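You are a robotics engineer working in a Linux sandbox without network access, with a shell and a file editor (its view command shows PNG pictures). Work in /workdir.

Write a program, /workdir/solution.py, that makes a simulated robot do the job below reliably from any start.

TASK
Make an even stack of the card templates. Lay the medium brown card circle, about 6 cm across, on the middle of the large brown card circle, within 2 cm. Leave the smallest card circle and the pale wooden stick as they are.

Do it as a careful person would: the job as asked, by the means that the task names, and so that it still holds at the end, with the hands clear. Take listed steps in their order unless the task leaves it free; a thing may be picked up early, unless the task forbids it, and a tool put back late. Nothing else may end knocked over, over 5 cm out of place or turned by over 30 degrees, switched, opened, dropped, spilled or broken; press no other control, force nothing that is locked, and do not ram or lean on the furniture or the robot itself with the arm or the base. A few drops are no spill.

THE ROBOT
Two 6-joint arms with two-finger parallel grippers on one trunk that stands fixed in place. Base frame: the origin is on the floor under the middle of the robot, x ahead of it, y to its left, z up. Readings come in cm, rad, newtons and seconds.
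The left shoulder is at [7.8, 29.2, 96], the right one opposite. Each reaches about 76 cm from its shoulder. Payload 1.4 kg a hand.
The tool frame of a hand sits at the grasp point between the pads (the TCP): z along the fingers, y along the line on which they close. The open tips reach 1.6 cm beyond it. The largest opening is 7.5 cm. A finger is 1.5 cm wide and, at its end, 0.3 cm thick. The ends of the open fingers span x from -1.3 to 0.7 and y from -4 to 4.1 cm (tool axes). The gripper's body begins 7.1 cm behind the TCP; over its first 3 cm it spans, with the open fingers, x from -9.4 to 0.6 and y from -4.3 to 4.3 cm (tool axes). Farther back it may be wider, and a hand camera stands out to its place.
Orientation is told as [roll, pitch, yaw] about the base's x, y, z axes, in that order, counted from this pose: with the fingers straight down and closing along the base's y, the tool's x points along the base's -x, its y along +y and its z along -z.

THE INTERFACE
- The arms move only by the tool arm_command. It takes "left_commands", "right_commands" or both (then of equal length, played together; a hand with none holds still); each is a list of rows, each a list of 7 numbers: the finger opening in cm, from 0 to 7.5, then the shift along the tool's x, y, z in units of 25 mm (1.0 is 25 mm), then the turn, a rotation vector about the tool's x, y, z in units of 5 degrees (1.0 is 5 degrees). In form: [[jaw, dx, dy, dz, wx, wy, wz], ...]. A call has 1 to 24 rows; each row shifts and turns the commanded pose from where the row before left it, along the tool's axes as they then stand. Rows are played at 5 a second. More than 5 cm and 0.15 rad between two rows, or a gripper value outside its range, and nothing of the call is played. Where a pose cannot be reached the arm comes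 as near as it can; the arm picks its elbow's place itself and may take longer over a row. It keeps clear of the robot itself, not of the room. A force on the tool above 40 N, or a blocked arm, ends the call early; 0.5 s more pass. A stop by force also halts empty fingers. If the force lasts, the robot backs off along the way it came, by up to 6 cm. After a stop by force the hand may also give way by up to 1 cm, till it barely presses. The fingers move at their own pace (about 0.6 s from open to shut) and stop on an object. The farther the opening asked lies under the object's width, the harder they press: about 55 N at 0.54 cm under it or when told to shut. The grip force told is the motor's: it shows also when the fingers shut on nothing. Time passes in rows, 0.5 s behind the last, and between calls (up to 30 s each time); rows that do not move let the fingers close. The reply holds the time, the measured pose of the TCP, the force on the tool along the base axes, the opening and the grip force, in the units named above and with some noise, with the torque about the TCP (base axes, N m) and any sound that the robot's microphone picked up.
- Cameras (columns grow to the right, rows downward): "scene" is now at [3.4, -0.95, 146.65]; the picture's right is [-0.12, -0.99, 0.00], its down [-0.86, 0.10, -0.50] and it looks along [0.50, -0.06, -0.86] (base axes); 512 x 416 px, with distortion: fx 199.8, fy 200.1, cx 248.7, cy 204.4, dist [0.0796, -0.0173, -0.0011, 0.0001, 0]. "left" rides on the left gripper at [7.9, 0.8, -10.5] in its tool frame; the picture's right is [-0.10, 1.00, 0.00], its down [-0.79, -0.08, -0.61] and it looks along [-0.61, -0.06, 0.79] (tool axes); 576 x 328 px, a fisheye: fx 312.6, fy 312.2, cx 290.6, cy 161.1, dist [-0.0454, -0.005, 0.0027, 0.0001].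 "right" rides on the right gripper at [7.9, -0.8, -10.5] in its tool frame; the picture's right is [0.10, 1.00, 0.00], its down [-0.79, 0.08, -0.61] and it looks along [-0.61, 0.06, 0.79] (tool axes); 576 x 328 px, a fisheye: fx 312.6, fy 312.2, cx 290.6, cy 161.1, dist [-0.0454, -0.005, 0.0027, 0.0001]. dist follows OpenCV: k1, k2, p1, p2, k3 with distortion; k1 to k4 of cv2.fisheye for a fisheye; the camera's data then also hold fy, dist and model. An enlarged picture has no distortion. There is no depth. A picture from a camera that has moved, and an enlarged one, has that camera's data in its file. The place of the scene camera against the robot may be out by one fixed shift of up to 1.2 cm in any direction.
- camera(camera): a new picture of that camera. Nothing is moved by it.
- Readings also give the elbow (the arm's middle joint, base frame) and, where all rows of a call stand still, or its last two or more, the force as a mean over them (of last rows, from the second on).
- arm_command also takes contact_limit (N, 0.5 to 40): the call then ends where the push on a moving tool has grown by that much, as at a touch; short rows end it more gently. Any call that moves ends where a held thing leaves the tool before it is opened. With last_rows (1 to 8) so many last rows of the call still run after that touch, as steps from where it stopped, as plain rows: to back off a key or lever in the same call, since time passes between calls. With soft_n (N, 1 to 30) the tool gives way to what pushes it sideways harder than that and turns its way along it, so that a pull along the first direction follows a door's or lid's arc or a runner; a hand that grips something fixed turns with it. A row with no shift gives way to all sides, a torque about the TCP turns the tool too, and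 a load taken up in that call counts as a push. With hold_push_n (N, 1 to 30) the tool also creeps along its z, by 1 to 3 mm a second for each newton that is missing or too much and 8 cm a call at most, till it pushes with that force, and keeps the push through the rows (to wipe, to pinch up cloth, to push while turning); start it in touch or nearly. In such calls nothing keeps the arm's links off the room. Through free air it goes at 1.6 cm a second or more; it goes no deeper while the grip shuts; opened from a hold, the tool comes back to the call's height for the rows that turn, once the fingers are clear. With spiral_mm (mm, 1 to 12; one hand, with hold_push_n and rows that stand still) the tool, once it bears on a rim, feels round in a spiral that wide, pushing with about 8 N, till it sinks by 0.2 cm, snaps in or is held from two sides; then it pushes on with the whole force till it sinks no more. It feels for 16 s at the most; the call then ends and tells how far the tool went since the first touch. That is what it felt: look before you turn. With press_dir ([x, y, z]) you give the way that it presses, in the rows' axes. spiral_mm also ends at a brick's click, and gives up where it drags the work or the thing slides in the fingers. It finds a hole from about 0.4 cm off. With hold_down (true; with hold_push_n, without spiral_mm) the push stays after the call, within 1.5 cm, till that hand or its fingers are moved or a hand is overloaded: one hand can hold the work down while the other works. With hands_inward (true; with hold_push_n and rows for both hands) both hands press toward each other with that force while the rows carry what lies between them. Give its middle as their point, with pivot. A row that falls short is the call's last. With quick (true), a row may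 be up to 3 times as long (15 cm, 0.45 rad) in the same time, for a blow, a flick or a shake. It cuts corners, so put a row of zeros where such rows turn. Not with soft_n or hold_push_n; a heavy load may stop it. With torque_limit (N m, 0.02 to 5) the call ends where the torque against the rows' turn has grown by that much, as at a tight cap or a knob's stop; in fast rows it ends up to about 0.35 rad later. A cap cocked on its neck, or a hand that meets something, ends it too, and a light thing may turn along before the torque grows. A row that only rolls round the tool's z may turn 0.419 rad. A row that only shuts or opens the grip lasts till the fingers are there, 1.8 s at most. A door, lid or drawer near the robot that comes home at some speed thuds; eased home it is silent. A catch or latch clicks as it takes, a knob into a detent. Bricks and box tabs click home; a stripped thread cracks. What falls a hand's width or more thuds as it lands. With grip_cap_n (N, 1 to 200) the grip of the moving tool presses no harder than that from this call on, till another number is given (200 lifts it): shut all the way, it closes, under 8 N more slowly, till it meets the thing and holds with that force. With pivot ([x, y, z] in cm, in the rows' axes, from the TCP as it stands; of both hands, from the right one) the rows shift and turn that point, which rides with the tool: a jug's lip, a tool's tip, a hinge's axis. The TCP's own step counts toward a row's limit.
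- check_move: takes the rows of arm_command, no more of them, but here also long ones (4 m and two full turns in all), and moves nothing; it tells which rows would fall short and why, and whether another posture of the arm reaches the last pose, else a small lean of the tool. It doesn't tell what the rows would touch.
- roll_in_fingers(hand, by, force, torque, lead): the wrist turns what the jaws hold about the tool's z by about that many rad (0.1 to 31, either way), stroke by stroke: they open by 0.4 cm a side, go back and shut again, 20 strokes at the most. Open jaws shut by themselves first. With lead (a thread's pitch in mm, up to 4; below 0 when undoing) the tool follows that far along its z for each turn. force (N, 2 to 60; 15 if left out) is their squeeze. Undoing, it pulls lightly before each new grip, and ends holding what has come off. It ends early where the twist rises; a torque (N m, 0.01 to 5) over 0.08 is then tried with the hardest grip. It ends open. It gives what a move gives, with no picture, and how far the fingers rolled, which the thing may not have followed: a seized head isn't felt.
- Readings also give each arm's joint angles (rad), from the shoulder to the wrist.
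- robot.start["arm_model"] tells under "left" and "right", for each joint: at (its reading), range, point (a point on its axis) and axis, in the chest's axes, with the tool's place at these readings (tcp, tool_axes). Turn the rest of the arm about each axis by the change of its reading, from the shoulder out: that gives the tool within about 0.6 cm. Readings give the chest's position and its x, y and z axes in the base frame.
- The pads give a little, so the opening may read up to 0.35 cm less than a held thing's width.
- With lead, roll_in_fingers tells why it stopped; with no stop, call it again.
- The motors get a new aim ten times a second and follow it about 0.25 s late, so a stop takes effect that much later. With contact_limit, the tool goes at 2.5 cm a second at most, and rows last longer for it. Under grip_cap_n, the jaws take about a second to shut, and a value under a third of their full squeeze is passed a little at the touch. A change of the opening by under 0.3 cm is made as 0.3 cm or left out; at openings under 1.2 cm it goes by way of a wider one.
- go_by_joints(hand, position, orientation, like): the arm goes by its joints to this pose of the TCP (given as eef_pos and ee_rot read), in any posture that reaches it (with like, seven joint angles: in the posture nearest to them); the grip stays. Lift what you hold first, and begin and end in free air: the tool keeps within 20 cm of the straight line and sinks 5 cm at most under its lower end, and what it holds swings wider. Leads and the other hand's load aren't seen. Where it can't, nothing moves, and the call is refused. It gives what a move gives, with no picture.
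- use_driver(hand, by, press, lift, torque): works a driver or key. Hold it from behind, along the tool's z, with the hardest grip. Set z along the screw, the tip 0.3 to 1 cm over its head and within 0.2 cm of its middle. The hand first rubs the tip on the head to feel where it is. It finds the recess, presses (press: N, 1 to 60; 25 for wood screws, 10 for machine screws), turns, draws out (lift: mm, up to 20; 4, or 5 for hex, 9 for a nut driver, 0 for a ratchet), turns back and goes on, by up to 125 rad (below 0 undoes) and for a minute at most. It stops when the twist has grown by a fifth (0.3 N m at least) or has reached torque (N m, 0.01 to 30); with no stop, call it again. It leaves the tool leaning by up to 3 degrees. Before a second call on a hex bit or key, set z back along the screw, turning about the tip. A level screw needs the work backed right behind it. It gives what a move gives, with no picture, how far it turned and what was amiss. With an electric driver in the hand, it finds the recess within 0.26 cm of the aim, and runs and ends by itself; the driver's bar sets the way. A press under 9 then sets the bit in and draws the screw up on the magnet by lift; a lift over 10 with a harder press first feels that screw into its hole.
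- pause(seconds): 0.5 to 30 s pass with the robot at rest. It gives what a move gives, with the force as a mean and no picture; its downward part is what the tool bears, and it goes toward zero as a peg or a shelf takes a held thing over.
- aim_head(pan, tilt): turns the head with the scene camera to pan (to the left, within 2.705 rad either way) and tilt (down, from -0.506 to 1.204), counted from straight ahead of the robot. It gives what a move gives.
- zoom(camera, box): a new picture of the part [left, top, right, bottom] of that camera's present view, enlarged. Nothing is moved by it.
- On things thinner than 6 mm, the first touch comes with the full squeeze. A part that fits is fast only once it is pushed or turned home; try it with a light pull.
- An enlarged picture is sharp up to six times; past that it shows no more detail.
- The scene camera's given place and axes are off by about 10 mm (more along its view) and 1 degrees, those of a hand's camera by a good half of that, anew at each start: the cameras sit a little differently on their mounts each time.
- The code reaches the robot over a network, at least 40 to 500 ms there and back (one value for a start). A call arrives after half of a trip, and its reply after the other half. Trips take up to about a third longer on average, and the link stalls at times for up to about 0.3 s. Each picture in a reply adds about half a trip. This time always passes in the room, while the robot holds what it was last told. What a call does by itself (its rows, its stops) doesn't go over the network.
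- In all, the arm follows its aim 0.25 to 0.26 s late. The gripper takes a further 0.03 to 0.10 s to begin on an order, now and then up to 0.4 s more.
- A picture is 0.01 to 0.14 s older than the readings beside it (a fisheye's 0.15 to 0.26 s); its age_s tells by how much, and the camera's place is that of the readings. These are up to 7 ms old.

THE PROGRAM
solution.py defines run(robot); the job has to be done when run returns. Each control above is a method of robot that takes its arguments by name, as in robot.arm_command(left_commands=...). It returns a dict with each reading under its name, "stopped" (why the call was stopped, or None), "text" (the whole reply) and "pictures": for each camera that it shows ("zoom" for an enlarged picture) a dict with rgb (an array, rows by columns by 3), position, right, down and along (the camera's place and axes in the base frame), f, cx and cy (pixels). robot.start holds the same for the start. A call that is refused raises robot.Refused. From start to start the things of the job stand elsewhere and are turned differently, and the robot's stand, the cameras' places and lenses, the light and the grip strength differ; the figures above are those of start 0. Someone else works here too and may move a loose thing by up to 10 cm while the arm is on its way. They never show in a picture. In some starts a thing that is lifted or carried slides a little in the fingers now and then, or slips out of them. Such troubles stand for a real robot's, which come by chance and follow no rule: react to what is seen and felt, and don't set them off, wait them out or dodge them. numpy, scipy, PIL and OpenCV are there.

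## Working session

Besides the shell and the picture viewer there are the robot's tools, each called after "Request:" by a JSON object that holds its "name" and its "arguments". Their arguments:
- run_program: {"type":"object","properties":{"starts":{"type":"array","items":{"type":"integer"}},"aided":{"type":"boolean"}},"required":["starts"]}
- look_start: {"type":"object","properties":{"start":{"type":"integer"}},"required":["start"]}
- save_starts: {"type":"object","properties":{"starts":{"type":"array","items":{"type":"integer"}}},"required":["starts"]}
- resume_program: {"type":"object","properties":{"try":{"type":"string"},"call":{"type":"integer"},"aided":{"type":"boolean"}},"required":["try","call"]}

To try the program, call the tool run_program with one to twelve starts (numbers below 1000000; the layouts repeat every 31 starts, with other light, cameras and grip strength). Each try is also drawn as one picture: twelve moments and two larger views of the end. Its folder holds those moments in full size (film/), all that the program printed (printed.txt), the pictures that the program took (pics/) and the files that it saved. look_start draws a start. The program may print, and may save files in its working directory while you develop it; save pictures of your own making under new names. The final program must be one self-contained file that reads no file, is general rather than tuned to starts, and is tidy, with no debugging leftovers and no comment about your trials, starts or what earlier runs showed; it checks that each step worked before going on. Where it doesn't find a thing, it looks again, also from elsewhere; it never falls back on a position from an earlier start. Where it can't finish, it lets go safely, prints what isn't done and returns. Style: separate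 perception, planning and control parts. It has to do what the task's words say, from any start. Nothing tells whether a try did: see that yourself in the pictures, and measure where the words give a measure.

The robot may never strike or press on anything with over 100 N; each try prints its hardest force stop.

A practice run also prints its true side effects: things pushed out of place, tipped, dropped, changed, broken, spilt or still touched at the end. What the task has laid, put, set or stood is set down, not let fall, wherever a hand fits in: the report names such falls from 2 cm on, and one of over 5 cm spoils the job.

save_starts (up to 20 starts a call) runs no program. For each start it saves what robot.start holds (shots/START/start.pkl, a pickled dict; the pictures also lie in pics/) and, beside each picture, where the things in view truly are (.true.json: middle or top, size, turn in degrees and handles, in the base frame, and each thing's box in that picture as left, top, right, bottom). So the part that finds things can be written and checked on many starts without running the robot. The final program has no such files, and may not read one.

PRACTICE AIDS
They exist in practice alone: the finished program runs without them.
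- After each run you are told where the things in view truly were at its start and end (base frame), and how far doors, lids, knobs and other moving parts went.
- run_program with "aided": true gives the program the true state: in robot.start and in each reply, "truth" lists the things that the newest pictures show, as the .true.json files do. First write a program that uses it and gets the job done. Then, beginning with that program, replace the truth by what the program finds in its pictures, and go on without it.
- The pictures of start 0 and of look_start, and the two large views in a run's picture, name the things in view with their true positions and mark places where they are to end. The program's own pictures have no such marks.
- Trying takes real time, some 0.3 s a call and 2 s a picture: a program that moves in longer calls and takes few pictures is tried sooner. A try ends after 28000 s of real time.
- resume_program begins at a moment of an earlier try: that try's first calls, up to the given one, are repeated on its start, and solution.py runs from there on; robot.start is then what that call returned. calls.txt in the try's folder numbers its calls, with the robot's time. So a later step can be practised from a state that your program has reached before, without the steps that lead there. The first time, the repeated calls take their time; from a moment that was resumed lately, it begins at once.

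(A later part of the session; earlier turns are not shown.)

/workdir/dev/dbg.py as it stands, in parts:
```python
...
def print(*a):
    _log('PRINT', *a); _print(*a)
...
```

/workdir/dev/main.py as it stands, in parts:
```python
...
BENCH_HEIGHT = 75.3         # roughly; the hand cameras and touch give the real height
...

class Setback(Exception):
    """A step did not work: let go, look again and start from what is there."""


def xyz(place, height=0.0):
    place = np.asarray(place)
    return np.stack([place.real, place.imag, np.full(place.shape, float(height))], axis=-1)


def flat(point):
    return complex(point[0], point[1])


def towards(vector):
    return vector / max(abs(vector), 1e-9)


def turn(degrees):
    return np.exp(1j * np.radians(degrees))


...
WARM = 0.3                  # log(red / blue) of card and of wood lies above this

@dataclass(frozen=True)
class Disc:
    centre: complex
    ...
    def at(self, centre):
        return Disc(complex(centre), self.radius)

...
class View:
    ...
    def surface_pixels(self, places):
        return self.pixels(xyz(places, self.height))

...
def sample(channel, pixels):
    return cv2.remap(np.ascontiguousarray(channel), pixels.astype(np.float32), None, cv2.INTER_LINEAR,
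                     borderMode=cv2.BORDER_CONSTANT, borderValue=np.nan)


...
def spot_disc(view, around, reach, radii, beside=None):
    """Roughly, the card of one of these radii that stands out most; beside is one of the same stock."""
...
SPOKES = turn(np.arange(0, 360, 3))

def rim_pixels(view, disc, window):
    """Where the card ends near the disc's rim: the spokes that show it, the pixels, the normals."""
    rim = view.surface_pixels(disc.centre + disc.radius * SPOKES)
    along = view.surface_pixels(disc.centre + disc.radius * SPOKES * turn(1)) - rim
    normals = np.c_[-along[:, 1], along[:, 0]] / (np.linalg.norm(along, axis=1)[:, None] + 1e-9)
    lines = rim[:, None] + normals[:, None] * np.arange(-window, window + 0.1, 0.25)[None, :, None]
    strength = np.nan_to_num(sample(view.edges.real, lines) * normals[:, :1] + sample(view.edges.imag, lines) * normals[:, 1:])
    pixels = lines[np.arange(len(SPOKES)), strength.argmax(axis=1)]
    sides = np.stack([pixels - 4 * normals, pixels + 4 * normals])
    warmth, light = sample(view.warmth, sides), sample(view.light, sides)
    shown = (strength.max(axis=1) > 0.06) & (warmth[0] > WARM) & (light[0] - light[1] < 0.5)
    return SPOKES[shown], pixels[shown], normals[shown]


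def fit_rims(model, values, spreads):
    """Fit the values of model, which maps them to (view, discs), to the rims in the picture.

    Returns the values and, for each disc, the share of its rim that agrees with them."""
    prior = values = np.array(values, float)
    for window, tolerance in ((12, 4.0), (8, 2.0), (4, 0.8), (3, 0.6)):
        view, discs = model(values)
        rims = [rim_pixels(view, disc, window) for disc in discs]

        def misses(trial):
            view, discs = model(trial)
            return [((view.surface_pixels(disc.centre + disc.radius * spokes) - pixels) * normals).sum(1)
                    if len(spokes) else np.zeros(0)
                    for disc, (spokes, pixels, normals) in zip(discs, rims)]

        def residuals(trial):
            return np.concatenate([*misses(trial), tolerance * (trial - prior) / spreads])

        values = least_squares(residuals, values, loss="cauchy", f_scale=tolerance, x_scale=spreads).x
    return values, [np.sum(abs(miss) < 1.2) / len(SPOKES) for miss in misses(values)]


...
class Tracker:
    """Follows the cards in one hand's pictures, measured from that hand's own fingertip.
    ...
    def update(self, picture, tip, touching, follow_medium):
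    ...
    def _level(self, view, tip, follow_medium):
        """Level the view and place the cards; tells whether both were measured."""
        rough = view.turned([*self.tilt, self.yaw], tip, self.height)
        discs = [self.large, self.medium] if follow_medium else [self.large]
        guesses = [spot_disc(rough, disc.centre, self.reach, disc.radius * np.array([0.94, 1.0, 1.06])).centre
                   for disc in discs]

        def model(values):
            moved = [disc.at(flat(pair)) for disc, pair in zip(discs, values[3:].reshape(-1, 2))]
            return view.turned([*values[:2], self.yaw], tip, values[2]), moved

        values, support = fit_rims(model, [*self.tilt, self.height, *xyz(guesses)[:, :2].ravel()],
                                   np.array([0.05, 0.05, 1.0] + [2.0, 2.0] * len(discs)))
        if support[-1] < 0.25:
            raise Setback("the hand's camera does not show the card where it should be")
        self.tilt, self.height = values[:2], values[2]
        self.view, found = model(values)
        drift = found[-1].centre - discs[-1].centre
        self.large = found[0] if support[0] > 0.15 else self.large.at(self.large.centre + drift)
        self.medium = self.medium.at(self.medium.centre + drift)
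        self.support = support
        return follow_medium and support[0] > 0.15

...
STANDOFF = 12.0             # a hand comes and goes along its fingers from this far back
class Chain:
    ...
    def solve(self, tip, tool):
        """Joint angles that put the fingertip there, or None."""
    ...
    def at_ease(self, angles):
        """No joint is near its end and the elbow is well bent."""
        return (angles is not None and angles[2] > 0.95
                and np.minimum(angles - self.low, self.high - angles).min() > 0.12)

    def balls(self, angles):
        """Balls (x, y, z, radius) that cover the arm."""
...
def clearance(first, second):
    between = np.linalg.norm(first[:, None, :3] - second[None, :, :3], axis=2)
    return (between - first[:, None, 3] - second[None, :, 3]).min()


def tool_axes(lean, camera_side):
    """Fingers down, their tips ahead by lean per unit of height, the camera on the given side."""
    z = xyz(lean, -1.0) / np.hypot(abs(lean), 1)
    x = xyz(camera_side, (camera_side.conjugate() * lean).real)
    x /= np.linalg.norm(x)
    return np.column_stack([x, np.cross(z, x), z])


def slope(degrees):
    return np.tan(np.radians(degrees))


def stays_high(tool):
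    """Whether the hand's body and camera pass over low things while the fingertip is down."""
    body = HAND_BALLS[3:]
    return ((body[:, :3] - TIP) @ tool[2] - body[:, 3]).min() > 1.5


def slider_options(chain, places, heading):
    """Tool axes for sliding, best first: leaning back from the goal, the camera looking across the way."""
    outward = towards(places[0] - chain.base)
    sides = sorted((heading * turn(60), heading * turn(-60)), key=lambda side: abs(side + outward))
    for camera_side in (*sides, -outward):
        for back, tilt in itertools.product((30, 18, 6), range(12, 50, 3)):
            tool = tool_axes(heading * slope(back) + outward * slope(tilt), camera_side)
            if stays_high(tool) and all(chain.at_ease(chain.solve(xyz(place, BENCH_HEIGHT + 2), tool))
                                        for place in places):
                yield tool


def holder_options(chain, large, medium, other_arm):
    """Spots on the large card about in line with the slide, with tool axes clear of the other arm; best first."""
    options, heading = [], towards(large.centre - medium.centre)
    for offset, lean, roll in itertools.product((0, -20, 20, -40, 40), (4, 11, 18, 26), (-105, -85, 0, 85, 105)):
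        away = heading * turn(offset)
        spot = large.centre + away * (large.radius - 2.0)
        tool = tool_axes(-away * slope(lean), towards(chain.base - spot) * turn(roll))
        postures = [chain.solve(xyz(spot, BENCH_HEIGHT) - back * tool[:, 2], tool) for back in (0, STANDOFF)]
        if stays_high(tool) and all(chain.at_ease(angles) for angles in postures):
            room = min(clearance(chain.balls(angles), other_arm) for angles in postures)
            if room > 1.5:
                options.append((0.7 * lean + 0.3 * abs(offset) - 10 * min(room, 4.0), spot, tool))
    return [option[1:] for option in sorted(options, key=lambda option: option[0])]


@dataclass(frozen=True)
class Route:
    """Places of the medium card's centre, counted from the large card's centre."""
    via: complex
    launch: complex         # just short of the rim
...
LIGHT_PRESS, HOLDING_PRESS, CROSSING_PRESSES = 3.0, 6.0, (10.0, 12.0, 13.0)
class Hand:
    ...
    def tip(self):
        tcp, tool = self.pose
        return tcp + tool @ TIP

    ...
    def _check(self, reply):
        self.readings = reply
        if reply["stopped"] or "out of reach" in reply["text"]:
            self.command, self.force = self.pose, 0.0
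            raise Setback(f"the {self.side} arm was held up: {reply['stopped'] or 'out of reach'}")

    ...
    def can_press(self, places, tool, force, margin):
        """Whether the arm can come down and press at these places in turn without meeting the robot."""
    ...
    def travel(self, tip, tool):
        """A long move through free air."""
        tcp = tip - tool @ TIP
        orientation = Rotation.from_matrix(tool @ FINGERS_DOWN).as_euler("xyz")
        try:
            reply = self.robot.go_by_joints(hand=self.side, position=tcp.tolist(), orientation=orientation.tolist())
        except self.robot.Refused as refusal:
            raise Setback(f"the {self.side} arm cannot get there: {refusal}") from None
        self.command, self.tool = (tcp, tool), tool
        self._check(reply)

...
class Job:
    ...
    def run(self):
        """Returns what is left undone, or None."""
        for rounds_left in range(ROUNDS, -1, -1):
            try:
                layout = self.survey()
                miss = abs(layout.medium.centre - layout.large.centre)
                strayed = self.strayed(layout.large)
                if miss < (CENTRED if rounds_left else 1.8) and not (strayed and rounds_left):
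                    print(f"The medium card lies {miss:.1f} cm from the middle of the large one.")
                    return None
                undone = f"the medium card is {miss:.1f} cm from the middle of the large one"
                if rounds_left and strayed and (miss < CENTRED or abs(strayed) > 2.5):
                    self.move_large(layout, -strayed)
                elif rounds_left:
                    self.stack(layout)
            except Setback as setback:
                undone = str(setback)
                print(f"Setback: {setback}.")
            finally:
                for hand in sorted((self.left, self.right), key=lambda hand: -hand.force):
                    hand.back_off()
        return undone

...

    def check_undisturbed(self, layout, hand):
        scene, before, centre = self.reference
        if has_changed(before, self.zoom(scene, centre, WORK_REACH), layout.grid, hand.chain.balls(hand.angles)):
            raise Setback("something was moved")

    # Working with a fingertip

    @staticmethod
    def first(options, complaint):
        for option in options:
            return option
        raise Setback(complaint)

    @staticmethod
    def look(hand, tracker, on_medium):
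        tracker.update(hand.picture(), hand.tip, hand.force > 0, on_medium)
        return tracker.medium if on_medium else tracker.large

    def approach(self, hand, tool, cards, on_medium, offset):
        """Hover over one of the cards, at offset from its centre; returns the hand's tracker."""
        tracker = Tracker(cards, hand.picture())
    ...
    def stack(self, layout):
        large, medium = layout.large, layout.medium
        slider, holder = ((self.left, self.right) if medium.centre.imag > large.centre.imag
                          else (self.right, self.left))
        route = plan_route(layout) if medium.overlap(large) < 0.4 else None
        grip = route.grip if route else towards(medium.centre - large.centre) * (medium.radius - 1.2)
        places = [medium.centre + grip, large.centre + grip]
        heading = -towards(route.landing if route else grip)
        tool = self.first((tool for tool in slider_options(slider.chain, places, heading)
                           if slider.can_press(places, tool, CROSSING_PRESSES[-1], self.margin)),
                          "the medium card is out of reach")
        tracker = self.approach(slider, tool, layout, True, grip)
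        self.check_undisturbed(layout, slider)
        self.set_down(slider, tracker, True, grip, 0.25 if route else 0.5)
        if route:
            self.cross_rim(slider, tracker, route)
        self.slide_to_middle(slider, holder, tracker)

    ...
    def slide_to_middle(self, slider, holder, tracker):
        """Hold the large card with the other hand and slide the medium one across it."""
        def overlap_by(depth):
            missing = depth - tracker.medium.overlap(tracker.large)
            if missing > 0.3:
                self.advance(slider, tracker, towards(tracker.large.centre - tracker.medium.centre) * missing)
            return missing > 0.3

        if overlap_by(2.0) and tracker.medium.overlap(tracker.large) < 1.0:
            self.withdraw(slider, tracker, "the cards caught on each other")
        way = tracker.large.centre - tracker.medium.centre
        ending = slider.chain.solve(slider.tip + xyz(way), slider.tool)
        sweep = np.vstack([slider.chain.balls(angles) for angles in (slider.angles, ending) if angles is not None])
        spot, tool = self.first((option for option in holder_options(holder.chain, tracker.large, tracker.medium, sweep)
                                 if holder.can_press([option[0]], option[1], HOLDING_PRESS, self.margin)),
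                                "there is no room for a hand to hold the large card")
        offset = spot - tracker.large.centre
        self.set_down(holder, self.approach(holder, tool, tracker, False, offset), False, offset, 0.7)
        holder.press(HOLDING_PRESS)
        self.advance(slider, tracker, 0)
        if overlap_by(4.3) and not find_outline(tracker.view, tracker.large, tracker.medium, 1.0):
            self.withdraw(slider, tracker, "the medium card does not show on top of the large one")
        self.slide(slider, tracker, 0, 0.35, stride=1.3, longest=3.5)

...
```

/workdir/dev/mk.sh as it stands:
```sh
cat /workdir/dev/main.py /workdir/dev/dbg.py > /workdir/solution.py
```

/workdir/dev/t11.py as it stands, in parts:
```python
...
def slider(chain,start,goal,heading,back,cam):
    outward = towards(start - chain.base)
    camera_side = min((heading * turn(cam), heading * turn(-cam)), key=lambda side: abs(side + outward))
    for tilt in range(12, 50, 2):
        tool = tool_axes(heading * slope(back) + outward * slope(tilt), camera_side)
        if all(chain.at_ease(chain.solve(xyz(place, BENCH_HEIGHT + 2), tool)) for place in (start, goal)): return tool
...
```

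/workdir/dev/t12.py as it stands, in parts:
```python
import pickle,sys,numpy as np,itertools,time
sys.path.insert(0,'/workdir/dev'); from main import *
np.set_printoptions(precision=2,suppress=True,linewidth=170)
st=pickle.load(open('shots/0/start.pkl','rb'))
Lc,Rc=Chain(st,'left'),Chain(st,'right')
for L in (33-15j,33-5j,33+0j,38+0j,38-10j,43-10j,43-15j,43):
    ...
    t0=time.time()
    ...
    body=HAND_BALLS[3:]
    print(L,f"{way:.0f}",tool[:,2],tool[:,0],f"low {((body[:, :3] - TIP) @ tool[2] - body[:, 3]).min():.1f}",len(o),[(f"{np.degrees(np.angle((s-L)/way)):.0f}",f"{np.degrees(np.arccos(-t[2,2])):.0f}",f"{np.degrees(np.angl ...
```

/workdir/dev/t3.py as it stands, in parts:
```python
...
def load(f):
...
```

View /workdir/v0.png

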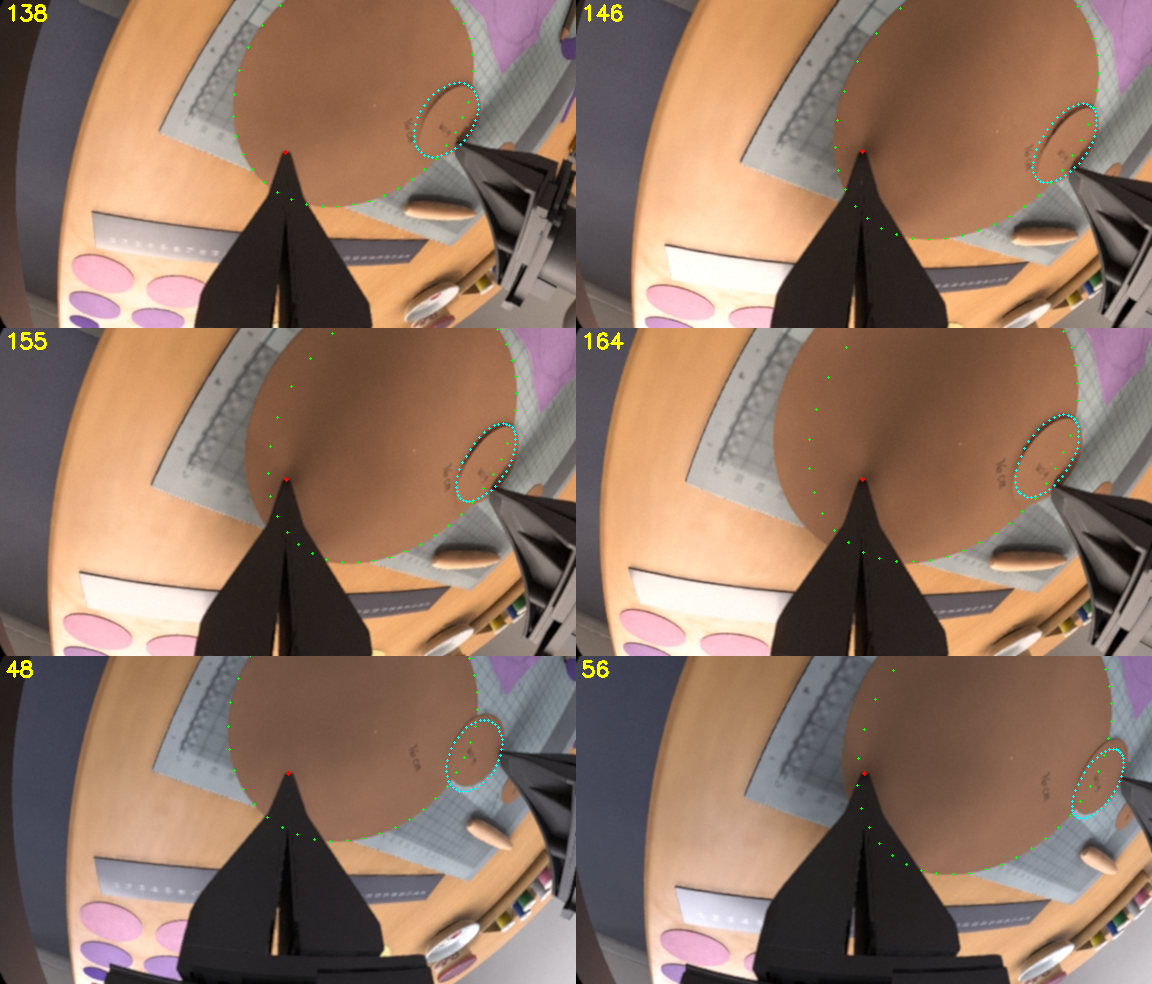

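```bash
cd /workdir; cp dev/main.py dev/main_v2.py; python - <<'E'
p='dev/main.py'; s=open(p).read()
i=s.index('def rim_pixels('); j=s.index('def fit_rims(')
s=s[:i]+'''def rim_pixels(view, disc, window):
    """Where the card ends near the disc's rim: the spokes that show it, the pixels, the normals.

    Distances along the normals count in mm on the card, or in pixels where those are coarser."""
    rim, along, outward = (view.surface_pixels(disc.centre + (disc.radius + step) * SPOKES) for step in (0, 0.1j, 0.1))
    along = (along - rim) / (np.linalg.norm(along - rim, axis=1, keepdims=True) + 1e-9)
    normals = np.c_[-along[:, 1], along[:, 0]]
    unit = np.clip(((outward - rim) * normals).sum(axis=1, keepdims=True), 1, 4)
    lines = rim[:, None] + (unit * normals)[:, None] * np.arange(-window, window + 0.05, 0.125)[:, None]
    edges = np.stack([sample(view.edges.real, lines), sample(view.edges.imag, lines)], axis=-1)
    strength = np.nan_to_num((edges * normals[:, None]).sum(axis=-1))
    pixels = lines[np.arange(len(SPOKES)), strength.argmax(axis=1)]
    sides = np.stack([pixels - 4 * normals, pixels + 4 * normals])
    warmth, light = sample(view.warmth, sides), sample(view.light, sides)
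    shown = (strength.max(axis=1) > 0.06) & (warmth[0] > WARM) & (light[0] - light[1] < 0.5)
    return SPOKES[shown], pixels[shown], (normals / unit)[shown]


'''+s[j:]
open(p,'w').write(s)
E
cat > dev/t14.py <<'E'
# replay the trackers on saved pictures: t14.py module runs...
import sys,pickle,glob,re,numpy as np,importlib,types
sys.path.insert(0,'/workdir/dev'); m=importlib.import_module(sys.argv[1])
np.set_printoptions(precision=2,suppress=True,linewidth=220)
verbose='-v' in sys.argv
for run in [a for a in sys.argv[2:] if a!='-v']:
    d=pickle.load(open(run+'/dbg.pkl','rb')); pics=dict(d['pics']); log=open(run+'/log.txt').read()
    truth={int(n):(complex(float(a),float(b)),complex(float(c),float(e))) for n,a,b,c,e in re.findall(r'\[(\d+)\] camera.*TRUE L=\(([-\d.]+),([-\d.]+)\) M-L=\(([-\d.]+),([-\d.]+)\)',log)}
    tr={}; last={}; out={}
    for s in d['states']:
        (side,p),=pics[s['n']].items(); tip=s['tip']; touching=abs(tip[2]-s['height'])<1e-6
        follow=len(s['support'])==2 or side=='left'
        if tip[2]>81:
            cards=types.SimpleNamespace(large=m.Disc(s['large'][0]+1+1j,s['large'][1]),medium=m.Disc(s['medium'][0]+1+1j,s['medium'][1]))
            tr[side]=m.Tracker(cards,p); last[side]=None
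        t=tr[side]
        if follow and touching and last[side] is not None and abs(truth[s['n']][1]-last[side][1])>0.25: t.medium=t.medium.at(t.medium.centre+m.flat(tip-last[side][0]))
        try: t.update(p,tip,touching,follow)
        except m.Setback as e: print(run,s['n'],e); continue
        last[side]=(tip,truth[s['n']][1]) if touching else None
        L,ML=truth[s['n']]; k=8.05/t.large.radius
        e=abs((t.medium.centre-t.large.centre)*k-ML) if follow else 0
        out.setdefault(side,[]).append((e,t.large.centre-L,np.degrees(t.tilt),t.support,touching,t.tip_range))
        if verbose: print(s['n'],side,f"e={e:.2f} dL={t.large.centre-L:.2f} tip-M={m.flat(tip)-t.medium.centre:.2f} h={t.height:.2f} rg={t.tip_range:.2f}",np.degrees(t.tilt),np.array(t.support))
    line=f"{run[5:]:12s}"
    for side,o in out.items():
        e=np.array([x[0] for x in o]); tl=np.array([x[2] for x in o]); dl=np.array([x[1] for x in o if x[4]] or [0])
        line+=f" | {side[0]} e={e.mean():.2f}/{e.max():.2f} dL={abs(dl-dl.mean()).max():.2f} tilt={abs(tl-np.median(tl,0)).max():.1f} sup={min(x[3][-1] for x in o):.2f}"
    print(line)
E
R="runs/022* runs/023* runs/024* runs/027*"; (python dev/t14.py main_v2 $R > /tmp/a.txt &  python dev/t14.py main $R > /tmp/b.txt; wait); cat /tmp/a.txt; echo; cat /tmp/b.txt
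```

```text
022_start1   | l e=0.15/0.22 dL=0.48 tilt=0.7 sup=0.52 | r e=0.00/0.00 dL=0.00 tilt=1.4 sup=0.47
023_start0   | l e=0.12/0.22 dL=0.32 tilt=0.4 sup=0.44 | r e=0.00/0.00 dL=0.00 tilt=0.5 sup=0.47
023_start2   | l e=0.16/0.40 dL=0.26 tilt=1.0 sup=0.42 | r e=0.00/0.00 dL=0.00 tilt=1.0 sup=0.46
023_start6   | l e=0.14/0.31 dL=0.25 tilt=0.9 sup=0.46 | r e=0.00/0.00 dL=0.00 tilt=0.7 sup=0.51
023_start7   | l e=0.10/0.24 dL=0.37 tilt=0.7 sup=0.61 | r e=0.00/0.00 dL=0.00 tilt=2.6 sup=0.44
024_start11  | l e=0.17/0.26 dL=0.20 tilt=0.4 sup=0.51 | r e=0.00/0.00 dL=0.00 tilt=0.5 sup=0.50
024_start12  | l e=0.10/0.18 dL=0.24 tilt=1.1 sup=0.42 | r e=0.00/0.00 dL=0.00 tilt=0.4 sup=0.53
024_start3   | l e=0.17/0.32 dL=0.21 tilt=0.7 sup=0.50 | r e=0.00/0.00 dL=0.00 tilt=0.5 sup=0.49
024_start4   | l e=0.17/0.38 dL=0.37 tilt=0.6 sup=0.47 | r e=0.00/0.00 dL=0.04 tilt=4.6 sup=0.45
024_start5   | l e=0.09/0.26 dL=0.32 tilt=0.9 sup=0.54 | r e=0.00/0.00 dL=0.00 tilt=0.8 sup=0.53
024_start8   | l e=0.08/0.25 dL=0.39 tilt=1.1 sup=0.53 | r e=0.00/0.00 dL=0.00 tilt=0.6 sup=0.53
027_start12  | l e=0.16/0.51 dL=0.29 tilt=1.9 sup=0.36 | r e=0.00/0.00 dL=0.56 tilt=2.0 sup=0.34
027_start3   | l e=0.21/0.38 dL=0.36 tilt=0.8 sup=0.47 | r e=0.00/0.00 dL=0.44 tilt=2.2 sup=0.38
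027_start5   | l e=0.17/0.34 dL=0.27 tilt=1.1 sup=0.61 | r e=0.00/0.00 dL=0.00 tilt=0.5 sup=0.48
027_start8   | l e=0.09/0.18 dL=0.28 tilt=0.6 sup=0.55 | r e=0.00/0.00 dL=0.00 tilt=0.2 sup=0.44

022_start1   | l e=0.16/0.26 dL=0.47 tilt=0.6 sup=0.52 | r e=0.00/0.00 dL=0.00 tilt=1.5 sup=0.47
023_start0   | l e=0.12/0.18 dL=0.33 tilt=0.4 sup=0.44 | r e=0.00/0.00 dL=0.00 tilt=0.4 sup=0.47
023_start2   | l e=0.16/0.36 dL=0.27 tilt=1.0 sup=0.43 | r e=0.00/0.00 dL=0.00 tilt=0.3 sup=0.47
023_start6   | l e=0.15/0.29 dL=0.24 tilt=0.8 sup=0.45 | r e=0.00/0.00 dL=0.00 tilt=0.3 sup=0.51
023_start7   | l e=0.11/0.25 dL=0.36 tilt=0.8 sup=0.62 | r e=0.00/0.00 dL=0.00 tilt=1.8 sup=0.44
024_start11  | l e=0.18/0.27 dL=0.21 tilt=0.3 sup=0.52 | r e=0.00/0.00 dL=0.00 tilt=0.4 sup=0.50
024_start12  | l e=0.10/0.20 dL=0.24 tilt=1.0 sup=0.42 | r e=0.00/0.00 dL=0.00 tilt=0.7 sup=0.53
024_start3   | l e=0.18/0.35 dL=0.22 tilt=0.8 sup=0.56 | r e=0.00/0.00 dL=0.00 tilt=0.5 sup=0.49
024_start4   | l e=0.18/0.39 dL=0.37 tilt=0.6 sup=0.50 | r e=0.00/0.00 dL=0.04 tilt=4.5 sup=0.45
024_start5   | l e=0.09/0.26 dL=0.30 tilt=0.9 sup=0.58 | r e=0.00/0.00 dL=0.00 tilt=0.9 sup=0.53
024_start8   | l e=0.07/0.18 dL=0.40 tilt=1.2 sup=0.55 | r e=0.00/0.00 dL=0.00 tilt=0.9 sup=0.53
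027_start12  | l e=0.17/0.51 dL=0.29 tilt=2.0 sup=0.36 | r e=0.00/0.00 dL=1.83 tilt=5.2 sup=0.35
027_start3   | l e=0.22/0.37 dL=0.35 tilt=0.9 sup=0.47 | r e=0.00/0.00 dL=0.05 tilt=0.6 sup=0.44
027_start5   | l e=0.18/0.35 dL=0.28 tilt=1.1 sup=0.62 | r e=0.00/0.00 dL=0.00 tilt=0.3 sup=0.48
027_start8   | l e=0.09/0.17 dL=0.26 tilt=0.8 sup=0.58 | r e=0.00/0.00 dL=0.00 tilt=0.4 sup=0.44
```

```bash
cd /workdir; python dev/t14.py main runs/027_start12 runs/024_start4 runs/023_start7 -v | grep -v " left "
```

```text
69 right e=0.00 dL=-0.38-0.07j tip-M=-13.88-12.07j h=75.47 rg=14.35 [ 0.92 -2.87] [0.41]
71 right e=0.00 dL=-0.31-0.18j tip-M=-11.95-8.41j h=75.48 rg=14.35 [ 1.   -2.61] [0.54]
79 right e=0.00 dL=-0.02-0.33j tip-M=-12.58-8.79j h=75.03 rg=13.79 [ 1.11 -2.53] [0.53]
136 right e=0.00 dL=-0.25-0.19j tip-M=-12.19-9.76j h=75.37 rg=14.33 [ 1.07 -2.66] [0.47]
138 right e=0.00 dL=-0.19-0.22j tip-M=-10.92-6.54j h=75.49 rg=14.33 [ 0.96 -2.6 ] [0.61]
146 right e=0.00 dL=0.10-0.60j tip-M=-11.61-7.12j h=75.06 rg=13.66 [ 1.17 -2.77] [0.57]
155 right e=0.00 dL=0.07-0.57j tip-M=-10.94-7.20j h=75.02 rg=13.70 [ 1.28 -2.66] [0.55]
164 right e=0.00 dL=2.41+0.10j tip-M=-11.42-7.19j h=75.04 rg=13.55 [ 5.05 -7.88] [0.35]
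027_start12  | l e=0.17/0.51 dL=0.29 tilt=2.0 sup=0.36 | r e=0.00/0.00 dL=1.83 tilt=5.2 sup=0.35
46 right e=0.00 dL=-1.49+0.22j tip-M=-22.61-9.64j h=76.16 rg=14.40 [-6.93 -0.74] [0.54]
73 right e=0.00 dL=-0.00-0.47j tip-M=-17.80-9.05j h=77.03 rg=14.34 [-1.8   2.25] [0.52]
75 right e=0.00 dL=-0.23-0.09j tip-M=-13.00-7.42j h=77.10 rg=14.34 [-2.33  2.26] [0.47]
83 right e=0.00 dL=0.01-0.38j tip-M=-14.55-6.83j h=76.44 rg=13.74 [-2.4   2.07] [0.47]
92 right e=0.00 dL=-0.02-0.46j tip-M=-13.70-7.09j h=76.50 rg=13.80 [-2.53  2.23] [0.45]
024_start4   | l e=0.18/0.39 dL=0.37 tilt=0.6 sup=0.50 | r e=0.00/0.00 dL=0.04 tilt=4.5 sup=0.45
34 right e=0.00 dL=0.59-0.18j tip-M=-19.18-15.83j h=75.37 rg=14.34 [ 0.37 -5.01] [0.46]
36 right e=0.00 dL=0.17-0.35j tip-M=-17.35-13.18j h=74.82 rg=14.34 [ 0.64 -3.21] [0.47]
42 right e=0.00 dL=-0.04-0.26j tip-M=-17.28-13.62j h=75.05 rg=14.80 [ 0.77 -2.65] [0.44]
023_start7   | l e=0.11/0.25 dL=0.36 tilt=0.8 sup=0.62 | r e=0.00/0.00 dL=0.00 tilt=1.8 sup=0.44
```

```bash
cd /workdir; cat > /tmp/d.py <<'E'
import sys,pickle,numpy as np,cv2
sys.path.insert(0,'/workdir/dev'); import main as m
np.set_printoptions(precision=2,suppress=True)
o=m.spot_disc
def sd(view,around,reach,radii,beside=None):
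    r=o(view,around,reach,radii); print('  guess',f"{around:.2f} -> {r.centre:.2f} r={r.radius:.2f}"); return r
m.spot_disc=sd
rp=m.rim_pixels; last=[]
def rpx(view,disc,window):
    r=rp(view,disc,window); last.append((view,disc,r)); return r
m.rim_pixels=rpx
import types
d=pickle.load(open('runs/027_start12/dbg.pkl','rb')); pics=dict(d['pics']); st={s['n']:s for s in d['states']}
s=st[136]; t=m.Tracker(types.SimpleNamespace(large=m.Disc(*s['large']),medium=m.Disc(*s['medium'])),pics[136]['right'])
for n in (136,138,146,155,164):
    t.update(pics[n]['right'],st[n]['tip'],n>140,False); print(n,f"{t.large.centre:.2f}",np.degrees(t.tilt),st[n]['tip'])
out=[]
for view,disc,(sp,px,nr) in last[-4:]:
    im=np.ascontiguousarray(pics[164]['right']['rgb'][...,::-1]).copy()
    for q in view.surface_pixels(disc.centre+disc.radius*m.SPOKES): cv2.circle(im,tuple(int(x) for x in q),1,(0,255,0),-1)
    for q in px: cv2.circle(im,tuple(int(x) for x in q),2,(0,0,255),-1)
    out.append(im)
cv2.imwrite('v0.png',np.vstack([np.hstack(out[:2]),np.hstack(out[2:])]))
E
python /tmp/d.py
```

```text
  guess 32.42-0.16j -> 31.78-0.16j r=8.17
136 32.44-0.27j [ 1.15 -2.64] [26.54 -7.4  87.45]
  guess 32.44-0.27j -> 32.76-0.27j r=8.17
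138 32.51-0.33j [ 0.94 -2.6 ] [27.87 -4.21 78.66]
  guess 32.51-0.33j -> 33.79-0.01j r=7.68
146 32.90-0.60j [ 1.15 -2.76] [27.57 -5.07 75.06]
  guess 32.90-0.60j -> 34.18-0.28j r=7.68
155 32.87-0.57j [ 1.29 -2.65] [28.22 -5.12 75.02]
  guess 32.87-0.57j -> 34.47+0.07j r=7.68
164 35.27+0.07j [ 4.94 -8.31] [29.98 -4.44 75.04]
```

View /workdir/v0.png

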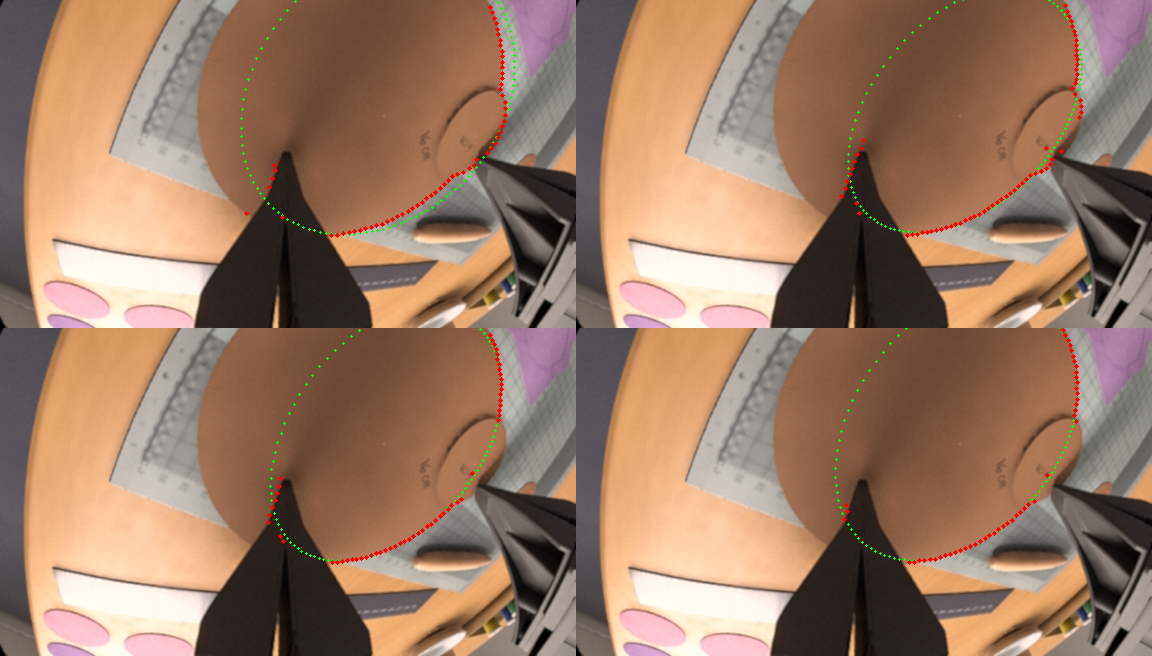

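```bash
cd /workdir; python - <<'E'
p='dev/main.py'; s=open(p).read()
def rep(a,b,n=1):
    global s
    assert s.count(a)==n,(s.count(a),a)
    s=s.replace(a,b)
rep('''        guesses = [spot_disc(rough, disc.centre, self.reach, disc.radius * np.array([0.94, 1.0, 1.06])).centre
                   for disc in discs]
''','''        spotted = [spot_disc(rough, disc.centre, self.reach, disc.radius * np.array([0.94, 1.0, 1.06]))
                   for disc in discs]
''')
rep('''        values, support = fit_rims(model, [*self.tilt, self.height, *xyz(guesses)[:, :2].ravel()],
                                   np.array([0.05, 0.05, 1.0] + [2.0, 2.0] * len(discs)))
''','''        def fit(guesses):
            centres = xyz([disc.centre for disc in guesses])[:, :2].ravel()
            return fit_rims(model, [*self.tilt, self.height, *centres], np.r_[0.05, 0.05, 1, [2] * len(centres)])

        values, support = max(fit(discs), fit(spotted), key=lambda result: sum(result[1]))
''')
open(p,'w').write(s)
E
R="runs/022* runs/023* runs/024* runs/027*"; python dev/t14.py main $R; python dev/t14.py main runs/027_start12 -v | grep left
```

```text
022_start1   | l e=0.16/0.26 dL=0.47 tilt=0.6 sup=0.52 | r e=0.00/0.00 dL=0.00 tilt=1.7 sup=0.47
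023_start0   | l e=0.13/0.20 dL=0.34 tilt=0.4 sup=0.44 | r e=0.00/0.00 dL=0.00 tilt=0.4 sup=0.47
023_start2   | l e=0.16/0.37 dL=0.27 tilt=1.0 sup=0.44 | r e=0.00/0.00 dL=0.00 tilt=0.3 sup=0.47
023_start6   | l e=0.15/0.29 dL=0.24 tilt=0.8 sup=0.45 | r e=0.00/0.00 dL=0.00 tilt=0.3 sup=0.51
023_start7   | l e=0.11/0.25 dL=0.35 tilt=0.7 sup=0.62 | r e=0.00/0.00 dL=0.00 tilt=1.3 sup=0.44
024_start11  | l e=0.18/0.27 dL=0.21 tilt=0.3 sup=0.52 | r e=0.00/0.00 dL=0.00 tilt=0.3 sup=0.50
024_start12  | l e=0.10/0.20 dL=0.24 tilt=1.0 sup=0.42 | r e=0.00/0.00 dL=0.00 tilt=0.6 sup=0.53
024_start3   | l e=0.18/0.35 dL=0.22 tilt=0.8 sup=0.56 | r e=0.00/0.00 dL=0.00 tilt=0.5 sup=0.49
024_start4   | l e=0.19/0.40 dL=0.36 tilt=0.5 sup=0.50 | r e=0.00/0.00 dL=0.04 tilt=4.7 sup=0.45
024_start5   | l e=0.09/0.26 dL=0.31 tilt=0.9 sup=0.58 | r e=0.00/0.00 dL=0.00 tilt=0.9 sup=0.53
024_start8   | l e=0.07/0.18 dL=0.40 tilt=1.2 sup=0.56 | r e=0.00/0.00 dL=0.00 tilt=0.7 sup=0.53
027_start12  | l e=0.17/0.53 dL=0.29 tilt=2.0 sup=0.36 | r e=0.00/0.00 dL=0.20 tilt=0.2 sup=0.41
027_start3   | l e=0.22/0.37 dL=0.35 tilt=0.9 sup=0.47 | r e=0.00/0.00 dL=0.05 tilt=0.4 sup=0.44
027_start5   | l e=0.18/0.35 dL=0.28 tilt=1.1 sup=0.62 | r e=0.00/0.00 dL=0.00 tilt=0.2 sup=0.48
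027_start8   | l e=0.09/0.17 dL=0.25 tilt=0.8 sup=0.58 | r e=0.00/0.00 dL=0.00 tilt=0.4 sup=0.44
9 left e=0.08 dL=-0.49-0.13j tip-M=4.90+6.24j h=75.97 rg=14.33 [ 1.62 -2.1 ] [0.65 0.81]
11 left e=0.07 dL=-0.49-0.08j tip-M=2.02+1.26j h=76.09 rg=14.33 [ 1.62 -2.25] [0.74 1.  ]
20 left e=0.11 dL=-0.25-0.35j tip-M=1.58+1.79j h=75.66 rg=13.77 [ 1.33 -2.54] [0.69 0.85]
30 left e=0.11 dL=-0.16-0.16j tip-M=2.18+0.67j h=75.71 rg=13.73 [ 1.31 -2.68] [0.59 0.93]
33 left e=0.08 dL=-0.36-0.26j tip-M=2.29+0.77j h=75.71 rg=13.76 [ 1.36 -2.89] [0.58 0.92]
36 left e=0.06 dL=-0.41-0.35j tip-M=2.19+0.66j h=75.77 rg=13.77 [ 1.56 -2.61] [0.59 0.93]
39 left e=0.08 dL=-0.40-0.33j tip-M=2.23+0.56j h=75.75 rg=13.73 [ 1.46 -2.65] [0.58 0.93]
44 left e=0.14 dL=-0.41-0.40j tip-M=2.17+0.74j h=75.57 rg=13.63 [ 1.62 -2.55] [0.45 0.75]
48 left e=0.16 dL=-0.45-0.21j tip-M=2.22+0.66j h=75.74 rg=13.71 [ 1.58 -2.63] [0.44 0.65]
81 left e=0.18 dL=-0.09-0.21j tip-M=2.21+0.68j h=75.74 rg=13.70 [ 1.61 -2.49] [0.46 0.63]
84 left e=0.22 dL=-0.50-0.24j tip-M=2.44+0.69j h=75.81 rg=14.06 [ 1.58 -3.25] [0.48]
99 left e=0.07 dL=-0.13+1.17j tip-M=5.98+4.70j h=75.23 rg=14.32 [ 3.48 -2.14] [0.36]
101 left e=0.20 dL=-0.14-0.55j tip-M=1.84+1.84j h=76.05 rg=14.32 [ 1.47 -3.4 ] [0.47]
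110 left e=0.37 dL=-0.10-0.55j tip-M=1.91+0.82j h=75.82 rg=14.25 [ 1.22 -3.81] [0.47]
119 left e=0.53 dL=-0.05-0.44j tip-M=2.16-0.78j h=75.88 rg=14.39 [ 1.44 -4.05] [0.43]
166 left e=0.48 dL=-0.14-0.54j tip-M=2.23-0.72j h=75.88 rg=14.45 [ 1.44 -4.22] [0.39]
171 left e=0.18 dL=-0.27-0.44j tip-M=2.10-0.94j h=75.97 rg=14.17 [ 1.01 -3.98] [0.47]
176 left e=0.03 dL=-0.52-0.35j tip-M=1.95-0.92j h=75.99 rg=13.98 [ 0.86 -3.33] [0.45]
180 left e=0.11 dL=-0.41-0.30j tip-M=1.95-0.88j h=76.00 rg=14.00 [ 0.79 -3.29] [0.47]
```

```bash
cd /workdir; python - <<'E'
p='dev/main.py'; s=open(p).read()
def rep(a,b,n=1):
    global s
    assert s.count(a)==n,(s.count(a),a)
    s=s.replace(a,b)
i=s.index('def holder_options('); j=s.index('@dataclass(frozen=True)\nclass Route')
s=s[:i]+'''def holder_options(chain, large, medium, other_arm):
    """Spots on the large card about in line with the slide, with tool axes clear of the other arm; best first."""
    options, heading = [], towards(large.centre - medium.centre)
    for end, offset in itertools.product((1, -1), range(-60, 61, 20)):
        away = end * heading * turn(offset)
        spot = large.centre + away * (large.radius - 2.0)
        if end < 0 and abs(medium.centre - large.centre) > 2.5:
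            continue
        for lean, roll in itertools.product((4, 11, 18, 26), (-105, -85, -45, 0, 45, 85, 105)):
            tool = tool_axes(-away * slope(lean), towards(chain.base - spot) * turn(roll))
            postures = [chain.solve(xyz(spot, BENCH_HEIGHT) - back * tool[:, 2], tool) for back in (0, STANDOFF)]
            if stays_high(tool) and all(chain.at_ease(angles) for angles in postures):
                room = min(clearance(chain.balls(angles), other_arm) for angles in postures)
                if room > 1.5:
                    options.append((0.7 * lean + 0.012 * offset ** 2 - 10 * min(room, 4.0), spot, tool))
    return [option[1:] for option in sorted(options, key=lambda option: option[0])]


'''+s[j:]
rep('''class Setback(Exception):
    """A step did not work: let go, look again and start from what is there."""
''','''class Setback(Exception):
    """A step did not work: let go, look again and start from what is there."""


class HeldUp(Setback):
    """An arm did not get where it was sent."""
''')
rep('''raise Setback(f"the {self.side} arm was held up''','''raise HeldUp(f"the {self.side} arm was held up''')
rep('''raise Setback(f"the {self.side} arm cannot get there''','''raise HeldUp(f"the {self.side} arm cannot get there''')
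rep('''                print(f"Setback: {setback}.")
''','''                print(f"Setback: {setback}.")
                if isinstance(setback, HeldUp):
                    self.margin += 1.0
''')
rep('''    @staticmethod
    def first(options, complaint):
        for option in options:
            return option
        raise Setback(complaint)
''','''    def choose(self, hand, options, force, complaint):
        """The first (places, tool axes) that the hand can press at, with room to spare if possible."""
        for margin in (self.margin, 0.5):
            for places, tool in options:
                if hand.can_press(places, tool, force, margin):
                    return places, tool
        raise Setback(complaint)
''')
rep('''        places = [medium.centre + grip, large.centre + grip]
        heading = -towards(route.landing if route else grip)
        tool = self.first((tool for tool in slider_options(slider.chain, places, heading)
                           if slider.can_press(places, tool, CROSSING_PRESSES[-1], self.margin)),
                          "the medium card is out of reach")
''','''        stops = [medium.centre - large.centre, *([route.via, route.launch] if route else []), 0]
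        options = slider_options(slider.chain, [large.centre + stop + grip for stop in stops],
                                 -towards(route.landing if route else grip))
        _, tool = self.choose(slider, options, CROSSING_PRESSES[-1], "the medium card is out of reach")
''')
rep('''        spot, tool = self.first((option for option in holder_options(holder.chain, tracker.large, tracker.medium, sweep)
                                 if holder.can_press([option[0]], option[1], HOLDING_PRESS, self.margin)),
                                "there is no room for a hand to hold the large card")
''','''        options = holder_options(holder.chain, tracker.large, tracker.medium, sweep)
        (spot,), tool = self.choose(holder, options, HOLDING_PRESS, "there is no room to hold the large card")
''')
rep("10 * min(room, 4.0), spot, tool))","10 * min(room, 4.0), [spot], tool))")
i=s.index('def slider_options('); j=s.index('def holder_options(')
s=s[:i]+'''def slider_options(chain, places, heading):
    """(Places, tool axes) for sliding, best first: leaning back from the goal, the camera looking across."""
    options, outward = [], towards(places[0] - chain.base)
    sides = sorted((heading * turn(60), heading * turn(-60)), key=lambda side: abs(side + outward))
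    for camera_side, back in itertools.product((*sides, -outward), (30, 18, 6)):
        tools = (tool_axes(heading * slope(back) + outward * slope(tilt), camera_side) for tilt in range(12, 50, 3))
        tools = (tool for tool in tools if stays_high(tool)
                 and all(chain.at_ease(chain.solve(xyz(place, BENCH_HEIGHT + 2), tool)) for place in places))
        options += [(places, tool) for tool in itertools.islice(tools, 1)]
    return options


'''+s[j:]
rep('''    """Spots on the large card about in line with the slide, with tool axes clear of the other arm; best first."""''',
'''    """([Spot], tool axes) for holding, best first: about in line with the slide, clear of the other arm."""''')
open(p,'w').write(s)
E
sed -i 's/tool=next(slider_options(\(.*\)),None)/tool=slider_options(\1)[0][1]/; s/for s,t in o\[:3\]/for (s,),t in o[:2]/' dev/t12.py; python dev/t12.py | cut -c1-200; bash dev/mk.sh
```

```text
(33-15j) -9-3j [ 0.02 -0.56 -0.83] [-0.71  0.58 -0.4 ] low 4.1 66 [('20', '4', '-105', '4.0'), ('-0', '11', '-105', '3.7')] 0.2 0.5
(33-15j) -9-1j [ 0.04 -0.52 -0.85] [-0.56  0.7  -0.45] low 4.8 46 [('20', '18', '-105', '4.0'), ('0', '18', '105', '3.5')] 0.3 0.5
(33-15j) -6-6j [-0.01 -0.59 -0.81] [-0.95  0.25 -0.17] low 3.1 96 [('-0', '4', '-105', '5.1'), ('-0', '4', '-85', '4.8')] 0.1 0.5
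(33-5j) -9-3j [-0.09 -0.42 -0.9 ] [-0.76  0.62 -0.21] low 4.3 69 [('-0', '4', '105', '3.5'), ('-0', '11', '105', '4.6')] 0.1 0.5
(33-5j) -9-1j [-0.01 -0.39 -0.92] [-0.59  0.74 -0.3 ] low 5.0 41 [('-0', '18', '105', '4.1'), ('-0', '18', '85', '3.8')] 0.1 0.5
(33-5j) -6-6j [-0.11 -0.49 -0.86] [-0.97  0.26 -0.02] low 2.9 103 [('-0', '4', '-105', '4.4'), ('-0', '4', '105', '4.0')] 0.0 0.5
(33+0j) -9-3j [-0.13 -0.36 -0.92] [-0.77  0.62 -0.14] low 4.0 67 [('-0', '11', '85', '4.0'), ('-0', '11', '105', '4.6')] 0.1 0.5
(33+0j) -9-1j [-0.11 -0.29 -0.95] [-0.62  0.77 -0.17] low 4.3 40 [('-0', '18', '85', '5.1'), ('-0', '11', '85', '4.0')] 0.1 0.5
(33+0j) -6-6j [-0.14 -0.46 -0.88] [-0.97  0.26  0.02] low 2.6 103 [('-0', '4', '-105', '4.0'), ('-0', '4', '105', '4.4')] 0.0 0.5
(38+0j) -9-3j [ 0.05 -0.41 -0.91] [-0.74  0.6  -0.32] low 5.0 48 [('-0', '18', '105', '4.3'), ('-0', '11', '105', '3.2')] 0.2 0.5
(38+0j) -9-1j [ 0.09 -0.35 -0.93] [-0.59  0.74 -0.33] low 5.3 24 [('-0', '18', '105', '3.4'), ('-0', '18', '85', '2.9')] 0.2 0.5
(38+0j) -6-6j [ 0.05 -0.51 -0.86] [-0.94  0.25 -0.21] low 3.8 90 [('-0', '4', '-105', '4.0'), ('20', '4', '-105', '4.7')] 0.1 0.5
(38-10j) -9-3j [ 0.12 -0.53 -0.84] [-0.69  0.56 -0.46] low 4.5 52 [('20', '11', '-105', '4.0'), ('-0', '18', '-105', '3.7')] 0.3 0.5
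(38-10j) -9-1j [ 0.16 -0.49 -0.86] [-0.54  0.68 -0.49] low 5.1 30 [('20', '26', '-105', '4.1'), ('0', '18', '105', '2.6')] 0.3 0.5
(38-10j) -6-6j [ 0.07 -0.58 -0.81] [-0.93  0.25 -0.25] low 3.4 92 [('-0', '4', '-105', '4.9'), ('-0', '4', '-85', '4.2')] 0.1 0.5
(43-10j) -9-3j [ 0.32 -0.57 -0.75] [-0.6   0.49 -0.63] low 2.6 39 [('20', '11', '-105', '3.8'), ('20', '18', '-105', '4.7')] 0.4 0.5
(43-10j) -9-1j [ 0.31 -0.51 -0.8 ] [-0.5   0.63 -0.6 ] low 3.5 15 [('20', '26', '-105', '3.5'), ('20', '18', '-105', '2.3')] 0.4 0.5
(43-10j) -6-6j [ 0.27 -0.62 -0.73] [-0.83  0.22 -0.5 ] low 3.2 75 [('-0', '4', '-85', '4.4'), ('20', '4', '-85', '4.1')] 0.3 0.5
(43-15j) -9-3j [ 0.4  -0.51 -0.76] [-0.6   0.48 -0.64] low 2.6 26 [('-0', '26', '-105', '3.7'), ('20', '18', '-105', '3.4')] 0.4 0.5
(43-15j) -9-1j [ 0.45 -0.5  -0.74] [-0.46  0.58 -0.67] low 2.2 11 [('20', '26', '-105', '3.1'), ('20', '18', '-105', '2.0')] 0.5 0.5
(43-15j) -6-6j [ 0.29 -0.66 -0.69] [-0.81  0.22 -0.55] low 2.4 79 [('-0', '4', '-85', '4.5'), ('20', '4', '-45', '4.3')] 0.3 0.5
43 -9-3j [ 0.26 -0.45 -0.86] [-0.68  0.55 -0.49] low 5.1 30 [('20', '26', '-105', '4.4'), ('20', '18', '-105', '3.2')] 0.3 0.5
43 -9-1j [ 0.24 -0.37 -0.9 ] [-0.56  0.7  -0.44] low 5.7 14 [('20', '26', '105', '3.0'), ('-0', '18', '105', '2.5')] 0.3 0.6
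43 -6-6j [ 0.22 -0.54 -0.81] [-0.89  0.24 -0.4 ] low 3.9 73 [('-0', '4', '-105', '4.2'), ('20', '4', '-85', '4.0')] 0.2 0.5
```

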